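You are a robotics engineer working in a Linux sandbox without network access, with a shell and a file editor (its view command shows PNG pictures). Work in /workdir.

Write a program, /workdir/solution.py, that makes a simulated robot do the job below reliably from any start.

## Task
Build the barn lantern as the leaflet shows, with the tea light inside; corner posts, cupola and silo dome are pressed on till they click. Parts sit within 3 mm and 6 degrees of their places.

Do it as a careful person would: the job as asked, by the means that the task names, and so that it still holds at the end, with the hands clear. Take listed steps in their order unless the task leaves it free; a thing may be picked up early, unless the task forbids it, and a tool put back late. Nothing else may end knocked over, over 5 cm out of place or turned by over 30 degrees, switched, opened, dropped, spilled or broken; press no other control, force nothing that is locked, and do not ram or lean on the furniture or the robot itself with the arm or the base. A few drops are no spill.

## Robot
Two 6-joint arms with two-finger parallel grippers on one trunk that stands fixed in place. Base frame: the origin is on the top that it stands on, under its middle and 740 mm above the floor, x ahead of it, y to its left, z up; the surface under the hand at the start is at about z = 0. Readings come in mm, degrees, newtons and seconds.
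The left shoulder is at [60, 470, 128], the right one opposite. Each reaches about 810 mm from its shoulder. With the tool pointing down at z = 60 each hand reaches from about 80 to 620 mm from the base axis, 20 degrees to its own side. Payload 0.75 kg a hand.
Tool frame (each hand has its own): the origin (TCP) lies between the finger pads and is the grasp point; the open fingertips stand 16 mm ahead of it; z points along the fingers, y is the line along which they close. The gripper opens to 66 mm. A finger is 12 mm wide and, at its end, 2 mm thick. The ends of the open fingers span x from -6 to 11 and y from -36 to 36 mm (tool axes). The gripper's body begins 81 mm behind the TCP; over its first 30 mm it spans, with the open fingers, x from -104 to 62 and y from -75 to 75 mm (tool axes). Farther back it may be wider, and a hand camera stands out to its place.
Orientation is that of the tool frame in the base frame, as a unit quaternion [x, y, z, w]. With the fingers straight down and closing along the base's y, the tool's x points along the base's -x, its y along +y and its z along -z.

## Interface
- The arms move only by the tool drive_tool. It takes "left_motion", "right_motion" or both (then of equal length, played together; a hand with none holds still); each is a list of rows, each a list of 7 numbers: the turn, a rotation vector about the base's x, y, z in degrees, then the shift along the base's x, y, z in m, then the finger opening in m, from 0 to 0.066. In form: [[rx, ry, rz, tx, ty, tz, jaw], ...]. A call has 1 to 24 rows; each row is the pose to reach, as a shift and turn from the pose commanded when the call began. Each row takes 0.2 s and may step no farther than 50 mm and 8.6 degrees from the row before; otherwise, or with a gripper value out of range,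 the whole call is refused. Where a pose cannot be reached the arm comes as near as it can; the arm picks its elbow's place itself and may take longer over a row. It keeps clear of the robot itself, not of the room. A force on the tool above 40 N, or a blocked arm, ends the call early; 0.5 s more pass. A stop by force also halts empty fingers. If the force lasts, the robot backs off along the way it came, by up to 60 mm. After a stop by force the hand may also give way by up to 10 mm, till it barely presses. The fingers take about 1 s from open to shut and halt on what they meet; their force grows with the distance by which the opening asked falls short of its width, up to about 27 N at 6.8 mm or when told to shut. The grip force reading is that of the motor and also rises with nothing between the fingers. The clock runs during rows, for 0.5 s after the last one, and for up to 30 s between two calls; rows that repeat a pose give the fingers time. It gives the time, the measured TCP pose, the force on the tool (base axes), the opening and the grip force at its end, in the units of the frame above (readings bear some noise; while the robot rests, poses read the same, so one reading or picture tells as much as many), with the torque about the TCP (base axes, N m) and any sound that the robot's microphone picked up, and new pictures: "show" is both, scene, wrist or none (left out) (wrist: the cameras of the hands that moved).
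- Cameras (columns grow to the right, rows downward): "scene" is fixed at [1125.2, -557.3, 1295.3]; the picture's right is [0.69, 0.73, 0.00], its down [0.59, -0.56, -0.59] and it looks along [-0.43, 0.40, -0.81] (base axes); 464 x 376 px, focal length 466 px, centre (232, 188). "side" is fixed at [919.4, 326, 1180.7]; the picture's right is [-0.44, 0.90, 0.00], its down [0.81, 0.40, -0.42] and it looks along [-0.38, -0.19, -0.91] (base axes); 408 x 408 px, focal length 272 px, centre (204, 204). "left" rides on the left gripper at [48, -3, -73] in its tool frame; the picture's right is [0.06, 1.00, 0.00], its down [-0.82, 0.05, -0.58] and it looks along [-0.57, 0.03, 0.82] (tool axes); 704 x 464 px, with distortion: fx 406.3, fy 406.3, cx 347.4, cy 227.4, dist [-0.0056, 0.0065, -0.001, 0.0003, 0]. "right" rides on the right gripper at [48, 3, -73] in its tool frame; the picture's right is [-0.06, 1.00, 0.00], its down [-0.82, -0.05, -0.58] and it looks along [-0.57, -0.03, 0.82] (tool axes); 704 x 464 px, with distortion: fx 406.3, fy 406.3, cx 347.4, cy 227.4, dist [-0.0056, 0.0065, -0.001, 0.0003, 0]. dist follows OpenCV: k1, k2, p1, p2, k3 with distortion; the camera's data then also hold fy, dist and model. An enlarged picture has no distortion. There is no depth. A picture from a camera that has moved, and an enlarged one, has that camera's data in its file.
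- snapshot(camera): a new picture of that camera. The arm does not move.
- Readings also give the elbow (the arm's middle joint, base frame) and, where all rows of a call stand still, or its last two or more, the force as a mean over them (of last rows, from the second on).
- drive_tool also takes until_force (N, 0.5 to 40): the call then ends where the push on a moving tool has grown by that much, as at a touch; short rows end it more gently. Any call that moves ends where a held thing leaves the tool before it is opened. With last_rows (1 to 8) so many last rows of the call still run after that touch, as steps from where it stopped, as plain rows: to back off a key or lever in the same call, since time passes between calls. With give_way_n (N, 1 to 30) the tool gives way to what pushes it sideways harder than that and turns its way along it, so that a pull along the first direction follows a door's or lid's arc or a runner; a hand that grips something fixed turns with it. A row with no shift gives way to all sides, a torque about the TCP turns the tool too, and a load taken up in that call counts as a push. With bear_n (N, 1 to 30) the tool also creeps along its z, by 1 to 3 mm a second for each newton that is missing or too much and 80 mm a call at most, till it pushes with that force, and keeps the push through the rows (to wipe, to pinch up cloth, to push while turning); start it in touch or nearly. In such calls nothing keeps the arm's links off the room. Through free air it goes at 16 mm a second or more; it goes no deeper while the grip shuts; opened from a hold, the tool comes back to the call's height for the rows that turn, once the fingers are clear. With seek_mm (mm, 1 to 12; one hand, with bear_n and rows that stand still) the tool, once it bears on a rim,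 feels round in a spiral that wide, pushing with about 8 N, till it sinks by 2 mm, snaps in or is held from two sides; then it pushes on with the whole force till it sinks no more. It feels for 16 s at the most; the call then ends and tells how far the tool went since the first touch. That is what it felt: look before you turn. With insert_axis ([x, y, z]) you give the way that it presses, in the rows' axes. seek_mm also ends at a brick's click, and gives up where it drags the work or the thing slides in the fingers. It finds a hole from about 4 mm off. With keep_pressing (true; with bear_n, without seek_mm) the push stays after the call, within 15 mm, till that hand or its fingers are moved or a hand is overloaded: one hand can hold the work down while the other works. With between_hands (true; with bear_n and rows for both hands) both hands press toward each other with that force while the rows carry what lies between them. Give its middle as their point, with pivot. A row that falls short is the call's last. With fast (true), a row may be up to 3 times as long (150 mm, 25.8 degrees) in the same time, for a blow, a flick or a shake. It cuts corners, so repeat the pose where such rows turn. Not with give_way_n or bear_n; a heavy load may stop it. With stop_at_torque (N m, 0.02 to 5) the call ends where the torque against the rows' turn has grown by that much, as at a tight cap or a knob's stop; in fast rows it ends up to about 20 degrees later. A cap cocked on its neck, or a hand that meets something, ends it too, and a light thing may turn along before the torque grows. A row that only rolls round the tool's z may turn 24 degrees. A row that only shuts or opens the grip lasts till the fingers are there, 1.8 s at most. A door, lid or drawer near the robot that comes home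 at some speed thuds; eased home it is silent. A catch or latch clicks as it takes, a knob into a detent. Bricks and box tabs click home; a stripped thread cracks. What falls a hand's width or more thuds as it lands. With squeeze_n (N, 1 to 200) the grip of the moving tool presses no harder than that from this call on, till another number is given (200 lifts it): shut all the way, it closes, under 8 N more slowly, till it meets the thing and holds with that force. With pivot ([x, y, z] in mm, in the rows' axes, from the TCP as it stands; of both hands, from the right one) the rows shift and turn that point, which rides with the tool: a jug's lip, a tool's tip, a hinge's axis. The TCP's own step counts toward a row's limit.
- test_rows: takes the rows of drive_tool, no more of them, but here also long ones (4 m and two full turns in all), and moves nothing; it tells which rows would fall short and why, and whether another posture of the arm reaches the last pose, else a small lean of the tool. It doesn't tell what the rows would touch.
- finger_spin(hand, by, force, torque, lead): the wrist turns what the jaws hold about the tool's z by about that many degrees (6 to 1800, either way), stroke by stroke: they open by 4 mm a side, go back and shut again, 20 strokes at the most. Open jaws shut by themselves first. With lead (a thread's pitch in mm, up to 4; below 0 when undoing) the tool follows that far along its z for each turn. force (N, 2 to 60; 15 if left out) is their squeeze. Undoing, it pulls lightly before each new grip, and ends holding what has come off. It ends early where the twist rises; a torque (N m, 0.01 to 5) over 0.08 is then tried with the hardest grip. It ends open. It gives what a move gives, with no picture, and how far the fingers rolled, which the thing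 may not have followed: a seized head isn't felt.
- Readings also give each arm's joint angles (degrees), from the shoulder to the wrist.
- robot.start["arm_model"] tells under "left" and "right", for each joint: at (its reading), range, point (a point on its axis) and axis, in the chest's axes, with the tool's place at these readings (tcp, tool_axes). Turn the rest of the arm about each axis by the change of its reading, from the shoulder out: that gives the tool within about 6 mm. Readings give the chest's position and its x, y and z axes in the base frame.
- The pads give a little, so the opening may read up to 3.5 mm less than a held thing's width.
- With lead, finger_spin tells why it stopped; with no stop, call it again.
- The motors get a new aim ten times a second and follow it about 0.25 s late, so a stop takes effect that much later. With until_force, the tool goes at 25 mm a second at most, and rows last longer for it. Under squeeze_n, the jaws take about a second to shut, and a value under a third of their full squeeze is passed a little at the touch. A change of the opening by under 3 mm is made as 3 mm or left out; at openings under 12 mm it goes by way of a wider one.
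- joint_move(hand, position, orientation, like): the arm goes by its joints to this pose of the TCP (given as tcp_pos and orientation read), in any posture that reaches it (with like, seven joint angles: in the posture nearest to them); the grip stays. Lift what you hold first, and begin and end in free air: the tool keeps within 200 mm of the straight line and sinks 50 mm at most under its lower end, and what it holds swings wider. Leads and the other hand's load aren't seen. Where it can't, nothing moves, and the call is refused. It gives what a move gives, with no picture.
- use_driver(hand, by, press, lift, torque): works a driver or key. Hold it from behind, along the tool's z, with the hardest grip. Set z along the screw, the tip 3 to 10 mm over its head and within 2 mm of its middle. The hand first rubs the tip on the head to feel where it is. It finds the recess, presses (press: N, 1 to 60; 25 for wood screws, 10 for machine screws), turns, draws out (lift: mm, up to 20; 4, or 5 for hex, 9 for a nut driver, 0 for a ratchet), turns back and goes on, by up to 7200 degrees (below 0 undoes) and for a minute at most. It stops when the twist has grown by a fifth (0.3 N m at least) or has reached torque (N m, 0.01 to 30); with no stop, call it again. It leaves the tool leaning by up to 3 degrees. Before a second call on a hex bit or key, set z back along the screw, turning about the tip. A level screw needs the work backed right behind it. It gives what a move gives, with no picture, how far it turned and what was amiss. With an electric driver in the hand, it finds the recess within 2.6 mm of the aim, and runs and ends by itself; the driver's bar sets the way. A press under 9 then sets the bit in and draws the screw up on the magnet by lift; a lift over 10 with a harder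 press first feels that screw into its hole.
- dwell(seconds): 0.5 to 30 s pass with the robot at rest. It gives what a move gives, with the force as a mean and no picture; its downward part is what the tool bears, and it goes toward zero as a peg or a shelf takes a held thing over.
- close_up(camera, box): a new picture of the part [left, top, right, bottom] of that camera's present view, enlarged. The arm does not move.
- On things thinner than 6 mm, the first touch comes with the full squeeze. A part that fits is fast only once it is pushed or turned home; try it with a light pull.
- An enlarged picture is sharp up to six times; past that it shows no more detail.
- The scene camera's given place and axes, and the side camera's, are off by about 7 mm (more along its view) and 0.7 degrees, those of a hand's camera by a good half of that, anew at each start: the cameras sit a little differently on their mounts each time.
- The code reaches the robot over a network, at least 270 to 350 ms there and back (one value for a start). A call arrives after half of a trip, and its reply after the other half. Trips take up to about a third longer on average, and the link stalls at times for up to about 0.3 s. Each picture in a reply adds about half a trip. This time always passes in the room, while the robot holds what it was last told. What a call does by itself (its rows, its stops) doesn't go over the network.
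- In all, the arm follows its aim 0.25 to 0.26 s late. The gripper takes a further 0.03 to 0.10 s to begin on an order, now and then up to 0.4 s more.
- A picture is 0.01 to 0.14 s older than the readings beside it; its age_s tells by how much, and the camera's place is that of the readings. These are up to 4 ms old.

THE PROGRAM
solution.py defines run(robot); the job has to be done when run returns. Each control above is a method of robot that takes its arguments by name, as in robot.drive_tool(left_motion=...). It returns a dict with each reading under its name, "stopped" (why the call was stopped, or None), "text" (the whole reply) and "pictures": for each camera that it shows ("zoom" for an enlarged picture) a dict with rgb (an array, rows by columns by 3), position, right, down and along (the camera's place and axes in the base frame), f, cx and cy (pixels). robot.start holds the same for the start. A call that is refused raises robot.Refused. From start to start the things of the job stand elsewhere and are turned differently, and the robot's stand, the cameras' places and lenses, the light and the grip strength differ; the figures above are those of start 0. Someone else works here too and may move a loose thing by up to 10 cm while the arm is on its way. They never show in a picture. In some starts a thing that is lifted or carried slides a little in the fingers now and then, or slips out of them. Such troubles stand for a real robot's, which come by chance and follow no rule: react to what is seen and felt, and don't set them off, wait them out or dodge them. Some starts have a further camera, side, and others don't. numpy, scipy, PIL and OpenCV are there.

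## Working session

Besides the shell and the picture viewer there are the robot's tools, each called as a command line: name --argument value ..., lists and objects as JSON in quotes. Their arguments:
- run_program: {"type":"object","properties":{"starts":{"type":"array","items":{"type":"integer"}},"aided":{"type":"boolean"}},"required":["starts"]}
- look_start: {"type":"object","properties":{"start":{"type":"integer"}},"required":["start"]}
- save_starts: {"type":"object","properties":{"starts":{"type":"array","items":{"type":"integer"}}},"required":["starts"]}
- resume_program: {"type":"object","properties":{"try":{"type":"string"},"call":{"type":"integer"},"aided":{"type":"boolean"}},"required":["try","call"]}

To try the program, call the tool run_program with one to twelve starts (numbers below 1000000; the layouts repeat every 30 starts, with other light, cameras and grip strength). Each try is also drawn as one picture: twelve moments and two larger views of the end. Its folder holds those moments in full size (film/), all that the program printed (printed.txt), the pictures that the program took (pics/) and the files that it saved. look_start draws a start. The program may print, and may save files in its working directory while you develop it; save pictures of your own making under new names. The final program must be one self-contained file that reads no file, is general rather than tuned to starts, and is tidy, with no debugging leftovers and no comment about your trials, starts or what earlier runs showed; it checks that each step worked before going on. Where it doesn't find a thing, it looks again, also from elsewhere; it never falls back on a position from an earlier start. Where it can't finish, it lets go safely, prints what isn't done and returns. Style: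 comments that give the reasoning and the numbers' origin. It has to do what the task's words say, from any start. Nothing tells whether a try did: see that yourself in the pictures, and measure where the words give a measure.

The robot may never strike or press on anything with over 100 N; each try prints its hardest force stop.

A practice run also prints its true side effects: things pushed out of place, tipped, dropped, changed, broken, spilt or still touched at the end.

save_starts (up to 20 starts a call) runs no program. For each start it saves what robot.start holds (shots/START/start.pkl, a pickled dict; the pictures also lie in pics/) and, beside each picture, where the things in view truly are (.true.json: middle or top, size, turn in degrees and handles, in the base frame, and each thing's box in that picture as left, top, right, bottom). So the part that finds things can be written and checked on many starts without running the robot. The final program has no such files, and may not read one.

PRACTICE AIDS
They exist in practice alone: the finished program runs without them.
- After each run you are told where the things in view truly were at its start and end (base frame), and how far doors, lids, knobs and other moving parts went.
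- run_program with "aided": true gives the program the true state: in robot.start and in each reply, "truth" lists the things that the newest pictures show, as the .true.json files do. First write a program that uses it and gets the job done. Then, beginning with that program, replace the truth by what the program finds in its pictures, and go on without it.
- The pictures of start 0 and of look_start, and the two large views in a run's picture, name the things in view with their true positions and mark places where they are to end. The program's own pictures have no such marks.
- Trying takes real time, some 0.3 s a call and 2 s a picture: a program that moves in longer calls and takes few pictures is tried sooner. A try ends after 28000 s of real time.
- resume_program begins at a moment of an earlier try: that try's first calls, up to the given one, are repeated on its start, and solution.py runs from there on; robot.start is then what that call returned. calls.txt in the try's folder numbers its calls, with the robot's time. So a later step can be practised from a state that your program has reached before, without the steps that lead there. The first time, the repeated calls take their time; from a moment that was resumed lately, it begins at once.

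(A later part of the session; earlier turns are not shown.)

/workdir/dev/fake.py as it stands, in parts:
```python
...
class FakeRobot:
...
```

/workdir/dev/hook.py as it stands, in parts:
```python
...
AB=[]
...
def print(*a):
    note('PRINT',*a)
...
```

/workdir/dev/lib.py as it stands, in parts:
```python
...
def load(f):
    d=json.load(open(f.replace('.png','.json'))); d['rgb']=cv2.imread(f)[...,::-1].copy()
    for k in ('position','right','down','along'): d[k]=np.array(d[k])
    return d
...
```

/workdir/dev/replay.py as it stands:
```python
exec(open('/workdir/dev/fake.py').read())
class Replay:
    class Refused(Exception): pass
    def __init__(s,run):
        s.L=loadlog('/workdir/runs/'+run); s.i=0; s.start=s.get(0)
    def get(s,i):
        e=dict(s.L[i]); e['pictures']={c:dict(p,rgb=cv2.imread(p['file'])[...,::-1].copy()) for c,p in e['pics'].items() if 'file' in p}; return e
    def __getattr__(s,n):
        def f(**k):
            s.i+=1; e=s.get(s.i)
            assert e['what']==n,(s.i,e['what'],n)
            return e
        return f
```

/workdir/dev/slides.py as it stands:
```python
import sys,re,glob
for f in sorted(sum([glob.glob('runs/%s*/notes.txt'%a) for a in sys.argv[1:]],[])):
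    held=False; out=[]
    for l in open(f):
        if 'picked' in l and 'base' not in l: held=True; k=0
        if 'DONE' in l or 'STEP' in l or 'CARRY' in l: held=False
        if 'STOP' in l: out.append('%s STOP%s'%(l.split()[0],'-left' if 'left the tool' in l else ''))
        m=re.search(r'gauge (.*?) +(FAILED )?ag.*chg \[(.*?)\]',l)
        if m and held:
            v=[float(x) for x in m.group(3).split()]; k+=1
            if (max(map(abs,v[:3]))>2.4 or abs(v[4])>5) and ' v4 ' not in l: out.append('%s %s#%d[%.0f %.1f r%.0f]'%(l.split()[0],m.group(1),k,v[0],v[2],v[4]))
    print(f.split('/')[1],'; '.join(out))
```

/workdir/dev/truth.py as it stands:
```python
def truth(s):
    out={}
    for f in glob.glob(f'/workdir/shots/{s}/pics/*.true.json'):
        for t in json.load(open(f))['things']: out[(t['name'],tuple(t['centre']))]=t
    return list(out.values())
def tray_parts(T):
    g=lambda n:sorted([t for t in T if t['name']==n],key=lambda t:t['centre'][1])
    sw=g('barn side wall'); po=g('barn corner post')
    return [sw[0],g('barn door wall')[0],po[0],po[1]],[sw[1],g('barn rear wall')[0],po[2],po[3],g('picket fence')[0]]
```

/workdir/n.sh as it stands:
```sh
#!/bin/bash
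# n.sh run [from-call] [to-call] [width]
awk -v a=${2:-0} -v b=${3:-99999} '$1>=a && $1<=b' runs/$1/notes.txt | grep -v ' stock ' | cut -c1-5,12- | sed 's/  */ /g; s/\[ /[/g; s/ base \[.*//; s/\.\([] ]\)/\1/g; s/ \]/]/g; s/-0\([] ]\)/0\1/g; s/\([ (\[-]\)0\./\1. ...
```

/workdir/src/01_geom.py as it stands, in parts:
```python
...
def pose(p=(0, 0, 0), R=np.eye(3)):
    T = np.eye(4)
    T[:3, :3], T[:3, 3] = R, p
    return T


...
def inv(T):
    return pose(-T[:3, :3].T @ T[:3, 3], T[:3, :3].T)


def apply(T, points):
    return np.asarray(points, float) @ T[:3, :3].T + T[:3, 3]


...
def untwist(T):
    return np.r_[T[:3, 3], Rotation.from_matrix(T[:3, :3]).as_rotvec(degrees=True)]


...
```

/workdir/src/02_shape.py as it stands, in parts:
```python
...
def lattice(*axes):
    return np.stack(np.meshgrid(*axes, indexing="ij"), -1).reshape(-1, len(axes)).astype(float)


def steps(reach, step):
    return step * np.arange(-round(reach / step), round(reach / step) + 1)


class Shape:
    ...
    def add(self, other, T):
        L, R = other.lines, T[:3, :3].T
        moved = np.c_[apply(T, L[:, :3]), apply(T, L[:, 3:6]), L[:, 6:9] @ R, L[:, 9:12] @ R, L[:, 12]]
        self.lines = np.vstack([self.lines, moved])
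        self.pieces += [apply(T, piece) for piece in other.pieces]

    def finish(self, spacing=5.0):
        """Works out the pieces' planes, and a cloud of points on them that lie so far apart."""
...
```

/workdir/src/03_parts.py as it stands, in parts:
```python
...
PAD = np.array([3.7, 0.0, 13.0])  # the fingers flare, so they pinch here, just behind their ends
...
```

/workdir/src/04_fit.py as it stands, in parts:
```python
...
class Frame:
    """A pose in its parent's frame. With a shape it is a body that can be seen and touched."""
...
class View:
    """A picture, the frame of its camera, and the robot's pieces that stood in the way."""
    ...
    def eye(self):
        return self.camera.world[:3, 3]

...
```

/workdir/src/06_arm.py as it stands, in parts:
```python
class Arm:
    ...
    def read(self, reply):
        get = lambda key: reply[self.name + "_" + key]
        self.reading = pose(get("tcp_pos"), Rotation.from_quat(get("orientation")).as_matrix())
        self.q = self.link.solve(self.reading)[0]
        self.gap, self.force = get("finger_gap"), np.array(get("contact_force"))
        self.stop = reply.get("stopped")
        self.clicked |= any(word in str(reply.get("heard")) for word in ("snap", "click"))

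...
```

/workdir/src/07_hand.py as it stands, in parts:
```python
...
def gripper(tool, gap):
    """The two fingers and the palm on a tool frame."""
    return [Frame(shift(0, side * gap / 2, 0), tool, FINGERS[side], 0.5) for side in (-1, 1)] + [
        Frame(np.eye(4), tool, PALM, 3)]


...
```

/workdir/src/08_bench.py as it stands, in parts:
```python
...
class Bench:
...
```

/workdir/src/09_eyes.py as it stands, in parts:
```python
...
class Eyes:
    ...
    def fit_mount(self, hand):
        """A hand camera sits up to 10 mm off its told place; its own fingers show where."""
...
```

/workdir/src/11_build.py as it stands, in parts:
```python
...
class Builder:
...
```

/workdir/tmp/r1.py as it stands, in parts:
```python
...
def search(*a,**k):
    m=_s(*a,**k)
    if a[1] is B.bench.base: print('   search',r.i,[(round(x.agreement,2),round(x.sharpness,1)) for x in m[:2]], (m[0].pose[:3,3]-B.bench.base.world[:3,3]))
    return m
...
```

```bash
cd /workdir && cat src/02_shape.py | sed -n 1,143p | grep -n "def \|\"\"\"" ; sed -n 1,22p src/01_geom.py; grep -n "^def " src/01_geom.py; cat dev/sub.py; cat > tmp/r2.py <<'E'
import sys
exec(open('/workdir/dev/replay.py').read())
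np.set_printoptions(precision=1,suppress=True,linewidth=200)
def fm(hand,pictures,gap):
    pair=Shape()
    for finger in gripper(None,gap)[:2]: pair.add(finger.shape,finger.local)
    pair=Frame(np.eye(4),None,pair.finish(50)); pair.shape.middle=PAD
    views=[View(p,Frame(hand.told_mount)) for p in pictures]
    m=search(views,pair,[pose(s) for s in lattice([0],[0],steps(12,2))],lattice(steps(12,1),steps(10,1),[0]),(5,5,5,.01,.01,.01),[],0.8,tries=3)
    return m
for n in range(20):
    r=FakeRobot(n); b=Bench(r); o=[]
    for hand in b.hands:
        t=time.time(); m=fm(hand,[r.start['pictures'][hand.name]],66.)
        o+=[hand.name,m[0].pose[:3,3],[round(float(x.agreement),2) for x in m]]
    print(n,*o,round(time.time()-t,1))
E
python3 tmp/r2.py
```

```text
7:def circle(r, x=0.0, y=0.0, n=40):
12:def oblong(w, h, x=0.0, y=0.0):
16:def span(x0, x1, y0, y1):
20:def mirrored(half):
21:    """A closed outline from its right half, given from the bottom up."""
25:def lattice(*axes):
29:def steps(reach, step):
36:    def __init__(self):
40:    def draw(self, a, b, n1, n2, crease=None):
45:    def paint(self, outline, T):
46:        """A figure in the xy plane of T that is seen from its +z side."""
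50:    def loft(self, *levels, T=np.eye(4), drawn=True, solid=True, crease=None):
51:        """The convex piece through outlines given as (outline, height)."""
63:    def prism(self, outline, low, high, **options):
66:    def lathe(self, *profile, crease=None):
67:        """A convex turned piece about z; the profile lists (radius, height)."""
71:    def ring(self, r, z):
75:    def board(self, outline, pieces=None, figures=(), half=2.0):
76:        """A board in the xz plane: its anticlockwise outline, and figures on both faces."""
88:    def add(self, other, T):
94:    def finish(self, spacing=5.0):
95:        """Works out the pieces' planes, and a cloud of points on them that lie so far apart."""
115:    def distance(self, points):
116:        """How far points lie outside (never too much; below 0 inside)."""
124:    def hides(self, points, eye, grow):
125:        """Which points have the shape, grown by so much, between them and the eye."""
141:def resting(shape, R):
142:    """The pose, turned by R, in which a shape lies on the plane z = 0 with its middle over the origin."""
import collections
import itertools

import cv2
import numpy as np
from scipy.optimize import least_squares, linear_sum_assignment
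from scipy.sparse import csr_matrix
from scipy.sparse.csgraph import connected_components, dijkstra
from scipy.spatial import ConvexHull, cKDTree
from scipy.spatial.transform import Rotation

# ----------------------------------------------------------------------------
# Poses: 4 x 4 matrices; millimetres and degrees throughout
# ----------------------------------------------------------------------------

UP = np.array([0.0, 0.0, 1.0])


def unit(v):
    v = np.asarray(v, float)
    return v / np.maximum(np.linalg.norm(v, axis=-1, keepdims=True), 1e-12)

19:def unit(v):
24:def pose(p=(0, 0, 0), R=np.eye(3)):
30:def shift(x, y, z):
34:def turn(axis, degrees):
43:def flat(x, y, z, yaw):
47:def inv(T):
51:def apply(T, points):
55:def twist(v):
60:def untwist(T):
64:def angle_between(a, b):
68:def yaw_of(T):
72:def wrap(degrees):
def sub(f,a,b):
    f=f if '/' in f else [x for x in __import__('glob').glob('/workdir/src/*.py') if f in x.split('/')[-1]][0]
    s=open(f).read(); assert s.count(a)==1,(f,a,s.count(a)); open(f,'w').write(s.replace(a,b))
def between(f,a,z,b):
    f=f if '/' in f else [x for x in __import__('glob').glob('/workdir/src/*.py') if f in x.split('/')[-1]][0]
    s=open(f).read(); assert s.count(a)==1,(f,a,s.count(a)); i=s.index(a); j=s.index(z,i+1) if z else len(s); open(f,'w').write(s[:i]+b+s[j:])
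0 right [-4.1  3.3  3.7] [0.94, 0.94, 0.71] left [ 4.4  2.1 -2.5] [0.96, 0.96, 0.69] 0.2
1 right [-6.4 -1.4  5.4] [0.96, 0.96, 0.63] left [ 5.  -3.7 -1.2] [0.96, 0.81, 0.69] 0.2
2 right [ 2.8  1.9 -5. ] [0.95, 0.95, 0.95] left [ 7.  -4.7 -2.1] [0.95, 0.94, 0.72] 0.2
3 right [ 3.9 -2.2 -2.2] [0.89, 0.89, 0.65] left [ 2.9 -2.9 -8.7] [0.94, 0.94, 0.93] 0.2
4 right [-5.4  1.7  4.8] [0.93, 0.93, 0.93] left [ 6.  -1.   6.9] [0.79, 0.75, 0.7] 0.2
5 right [-3.4 -0.3  4.2] [0.96, 0.96, 0.96] left [ 1.5 -0.8  5.8] [0.81, 0.81, 0.77] 0.2
6 right [-1.7  0.9 -3. ] [0.9, 0.89, 0.56] left [ 3.5  0.9 -3.4] [0.91, 0.9, 0.61] 0.2
7 right [-5.3 -3.2  0.7] [0.96, 0.96, 0.96] left [-0.3  2.1 -1.6] [0.96, 0.96, 0.96] 0.2
8 right [-1.9  3.3  3.1] [0.84, 0.84, 0.69] left [ 0.4 -2.6 -0.2] [0.96, 0.95, 0.95] 0.2
9 right [-4.2  1.2 -1.1] [0.95, 0.95, 0.95] left [ 2.4  2.3 -1.2] [0.94, 0.94, 0.94] 0.2
10 right [-2.9  0.3  2.4] [0.71, 0.71, 0.66] left [ 3.1  1.7 -4.3] [0.96, 0.96, 0.63] 0.1
11 right [ 4.9  0.9 -8.6] [0.94, 0.94, 0.55] left [ 1.1  0.7 -1.7] [0.95, 0.95, 0.95] 0.2
12 right [ 1.9  1.2 -8.7] [0.93, 0.94, 0.94] left [ 0.6  3.8 -0.7] [0.83, 0.82, 0.7] 0.2
13 right [-5.  -5.3  6.6] [0.96, 0.96, 0.96] left [-2.   4.  -5.1] [0.94, 0.93, 0.93] 0.2
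14 right [-1.9  3.1 -3.7] [0.91, 0.91, 0.91] left [-4.5 -1.3  3.5] [0.96, 0.96, 0.73] 0.2
15 right [ 0.9  5.5 -2.8] [0.96, 0.96, 0.96] left [ 1.7  0.6 -1.7] [0.89, 0.88, 0.88] 0.2
16 right [ 4.7  4.1 -7.2] [0.96, 0.96, 0.66] left [-2.7 -3.2  6.2] [0.9, 0.91, 0.69] 0.2
17 right [ 1.1  1.5 -5.1] [0.86, 0.86, 0.57] left [  5.6  -1.9 -12.1] [0.97, 0.97, 0.61] 0.2
18 right [-2.2  2.6  2.3] [0.95, 0.93, 0.65] left [-0.1  0.2 -3.9] [0.93, 0.92, 0.73] 0.2
19 right [-2.2 -0.4 -0.4] [0.96, 0.96, 0.64] left [ 4.3 -1.3 -9.3] [0.8, 0.8, 0.76] 0.2
```

```bash
cd /workdir && ls runs/018_start0/ov_09[4-6]*vane* runs/018_start5/ov_*vane*; python3 - <<'E'
import cv2,glob,numpy as np
a=cv2.imread(glob.glob('/workdir/runs/018_start0/ov_0963*')[0]); b=cv2.imread(sorted(glob.glob('/workdir/runs/018_start5/ov_*vane*'))[-1])
cv2.imwrite('/workdir/tmp/a.png',np.vstack([a,b]))
E
./n.sh 018_start5 | grep -E "DONE|PRINT|vane" | cut -c1-170
```

```text
runs/018_start0/ov_0940_vane.jpg
runs/018_start0/ov_0943_vane.jpg
runs/018_start0/ov_0956_vane.jpg
runs/018_start0/ov_0963_vane.jpg
runs/018_start5/ov_0107_vane.jpg
runs/018_start5/ov_0857_vane.jpg
runs/018_start5/ov_0880_vane.jpg
runs/018_start5/ov_0883_vane.jpg
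runs/018_start5/ov_0907_vane.jpg
runs/018_start5/ov_0914_vane.jpg
 100 locate vane .72 [330 231 14] err [13.1 -23.4 -.9] tilt 10/0
 107 gauge vane FAILED ag .35 v4 t1 chg [0 0 0 0 0 0] err [13.1 -23.4 -.9] tilt 10/0
 108 locate vane .83 [318 251 15] err [.9 -3.4 -.2] tilt 1/0
 195 DONE tea light [-.9 .3 -.5 .5 .3 0]
 250 DONE post [0 0 0 0 0 0]
 309 DONE post [0 0 0 0 0 0]
 369 DONE post [-.3 -.1 1.5 -.1 -.1 -.5]
 450 DONE post [-.4 -.2 1.5 0 -.1 .6]
 535 DONE side wall [1 .6 -.1 .1 -.2 -.1]
 605 DONE side wall [-.7 .2 -.1 0 .1 -.1]
 671 DONE door wall [-.2 .3 -.1 .2 0 .4]
 733 DONE rear wall [-.7 .2 0 0 .1 -.2]
 790 DONE roof [.1 -.1 .2 0 -.2 0]
 848 DONE cupola [0 0 0 0 0 0]
 848 STEP vane 1
 857 gauge vane ag .86 v4 t1 chg [-.4 0 0 .2 .6 -.4] err [.5 -3.4 -.2] tilt 0/0
 857 CARRY vane left cost 1.87 slant 15 from [318 251 15] to [367 23 173] 
 865 picked vane gap 42.70 off [.1 .3 0]
 880 gauge vane ag .87 v6 t1 chg [-.5 -.8 -.4 2.3 1.2 .6] err [1.1 -4.2 -.2] tilt 4/4 seat [.5 .4 26.8 1 3.5 0]
 883 gauge vane ag .84 v2 t20 chg [-.9 .4 -1.4 -1 -1.1 -.5] err [-.8 -4.1 1.1] tilt 1/0 seat [1.6 -.9 17.8 -1 -.9 0]
 907 gauge vane ag .87 v2 t9 chg [-.2 .6 -.9 .3 0 -.1] err [-1.7 -4.4 1.3] tilt 0/2 seat [.8 -1.2 1 .1 .1 -.3]
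 914 gauge vane ag .89 v4 t1 chg [2.6 .2 -1.2 .2 -.6 -.4] err [1 -4.5 .2] tilt 1/0 seat [-.8 .5 -.1 .7 .2 -.5]
 914 DONE vane [-.8 .5 -.1 .7 .2 -.5]
 967 DONE silo [.2 -.5 -.9 0 0 0]
1034 DONE dome [-.1 -.1 1.4 -.2 -.3 0]
1109 DONE fence [-.2 -.7 -.8 -.5 .3 -.2]
```

View /workdir/tmp/a.png

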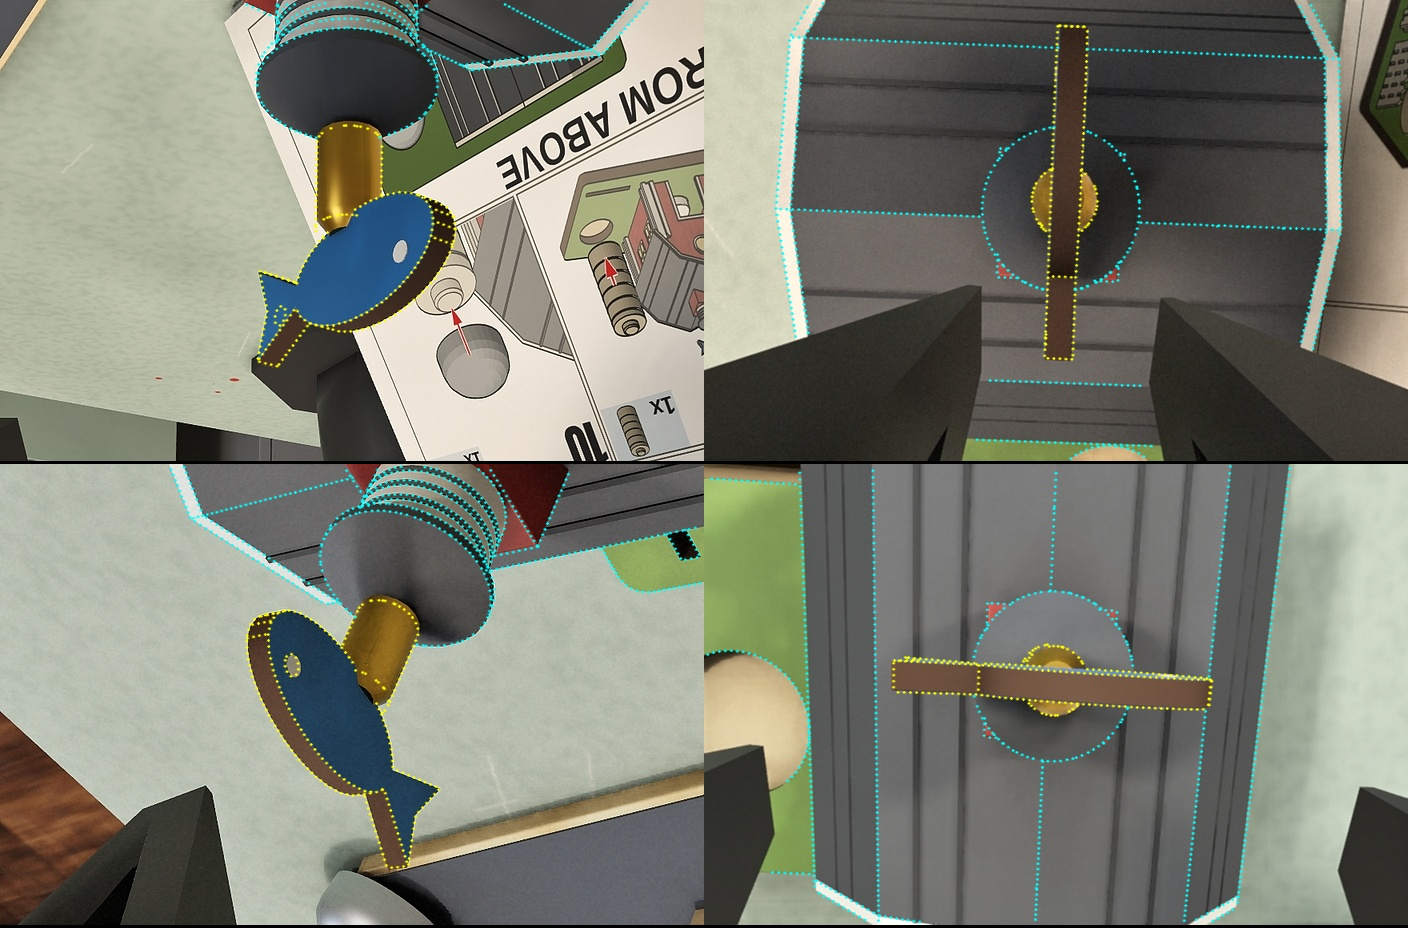

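```bash
cd /workdir && cat > tmp/ab.py <<'E'
exec(open('/workdir/dev/fake.py').read())
res={0:[],1:[]}
for n in (0,1,5):
    L=pickle.load(open(f'runs/018_start{n}/log.pkl','rb')); AB=pickle.load(open(f'runs/018_start{n}/ab.pkl','rb')); b=Bench(FakeRobot(n))
    for i,name,mode,ok,miss,target,at,off,root in AB:
        h=[h for h in b.hands if h.name==name][0]; h.offsets,h.root=off,root; h.read(L[i])
        if ok: res[mode].append(np.r_[miss,target-apply(h.tool,at)])
for m,v in res.items():
    v=np.array(v); a=np.linalg.norm(v[:,3:5],axis=1); print(m,len(v),'before',np.median(np.linalg.norm(v[:,:2],axis=1)),'after xy',np.percentile(a,[25,50,75,90]),'z',np.percentile(abs(v[:,5]),[50,90]))
E
python3 tmp/ab.py; for s in 0 1 5; do ./n.sh 018_start$s | awk '/CARRY/{printf "%s %s c%s ", $3,$4,$6 $7; n=0} /sink/{n++} /DONE/{printf "sinks %d; ", n}'; echo; done
```

```text
0 82 before 1.151736902695431 after xy [0.61 0.96 1.35 1.66] z [0.72 1.88]
1 72 before 1.1430920035016678 after xy [0.56 0.91 1.12 1.3 ] z [0.73 2.01]
tea light ccost.64 sinks 2; post left c.17slant sinks 3; post left c.17slant sinks 3; post right c.04slant sinks 3; post right c.04slant sinks 3; side wall ccost.02 sinks 2; side wall ccost.00 sinks 2; door wall ccost.65 sinks 2; rear wall ccost.16 sinks 2; roof right c.16slant sinks 2; cupola left c2.58slant cupola left c2.50slant sinks 3; vane left c.79slant sinks 2; silo left c.00slant sinks 2; dome left c.69slant sinks 3; fence left c1.88slant sinks 2; 
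tea light ccost5.31 sinks 2; post left c.73slant sinks 3; post right c.37slant sinks 3; post right c.16slant sinks 3; post left c.14slant sinks 3; side wall ccost1.97 sinks 2; side wall ccost.05 sinks 2; door wall ccost1.32 sinks 2; rear wall ccost.95 sinks 2; roof right c.36slant 
tea light ccost.24 sinks 2; post right c.04slant sinks 3; post right c.04slant sinks 3; post left c.00slant sinks 3; post left c.00slant sinks 3; side wall ccost.00 sinks 2; side wall ccost.00 sinks 2; door wall ccost.65 sinks 2; rear wall ccost.00 sinks 2; roof right c.16slant sinks 2; cupola left c2.65slant sinks 3; vane left c1.87slant sinks 3; silo left c.01slant sinks 2; dome left c.88slant sinks 3; fence left c2.00slant sinks 2; 
```

```bash
cd /workdir; export OMP_NUM_THREADS=1; nohup python3 dev/sim.py $(seq 0 19) > tmp/sim.txt 2>&1 &
cd /workdir; cat > tmp/r1.py <<'E'
exec(open('/workdir/dev/replay.py').read())
r=Replay('018_start2'); B=Builder(r); b=B.bench
i=[i for i,e in enumerate(r.L) if e['what']=='snapshot' and e['cam']=='left'][2:9]
h=b.hands[1]; vs=[View(r.get(k)['pictures']['left'],Frame(np.eye(4))) for k in i]
for k in (1,2,4,7): t=time.time(); print(untwist(B.eyes.fit_mount(h,vs[:k])@inv(h.told_mount)),time.time()-t)
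print(b.next_seats()[0].name,b.free_hand((0,5,0)).name)
E
python3 tmp/r1.py
```

```text
[-6.9   4.65  2.01  0.   -0.   -0.  ] 0.22507977485656738
[-6.91  4.64  1.97  0.   -0.   -0.01] 0.36556100845336914
[-6.91  4.63  1.96  0.01 -0.   -0.01] 0.7184426784515381
[-6.9   4.63  1.97  0.01 -0.   -0.02] 1.2247834205627441
tea light left
```

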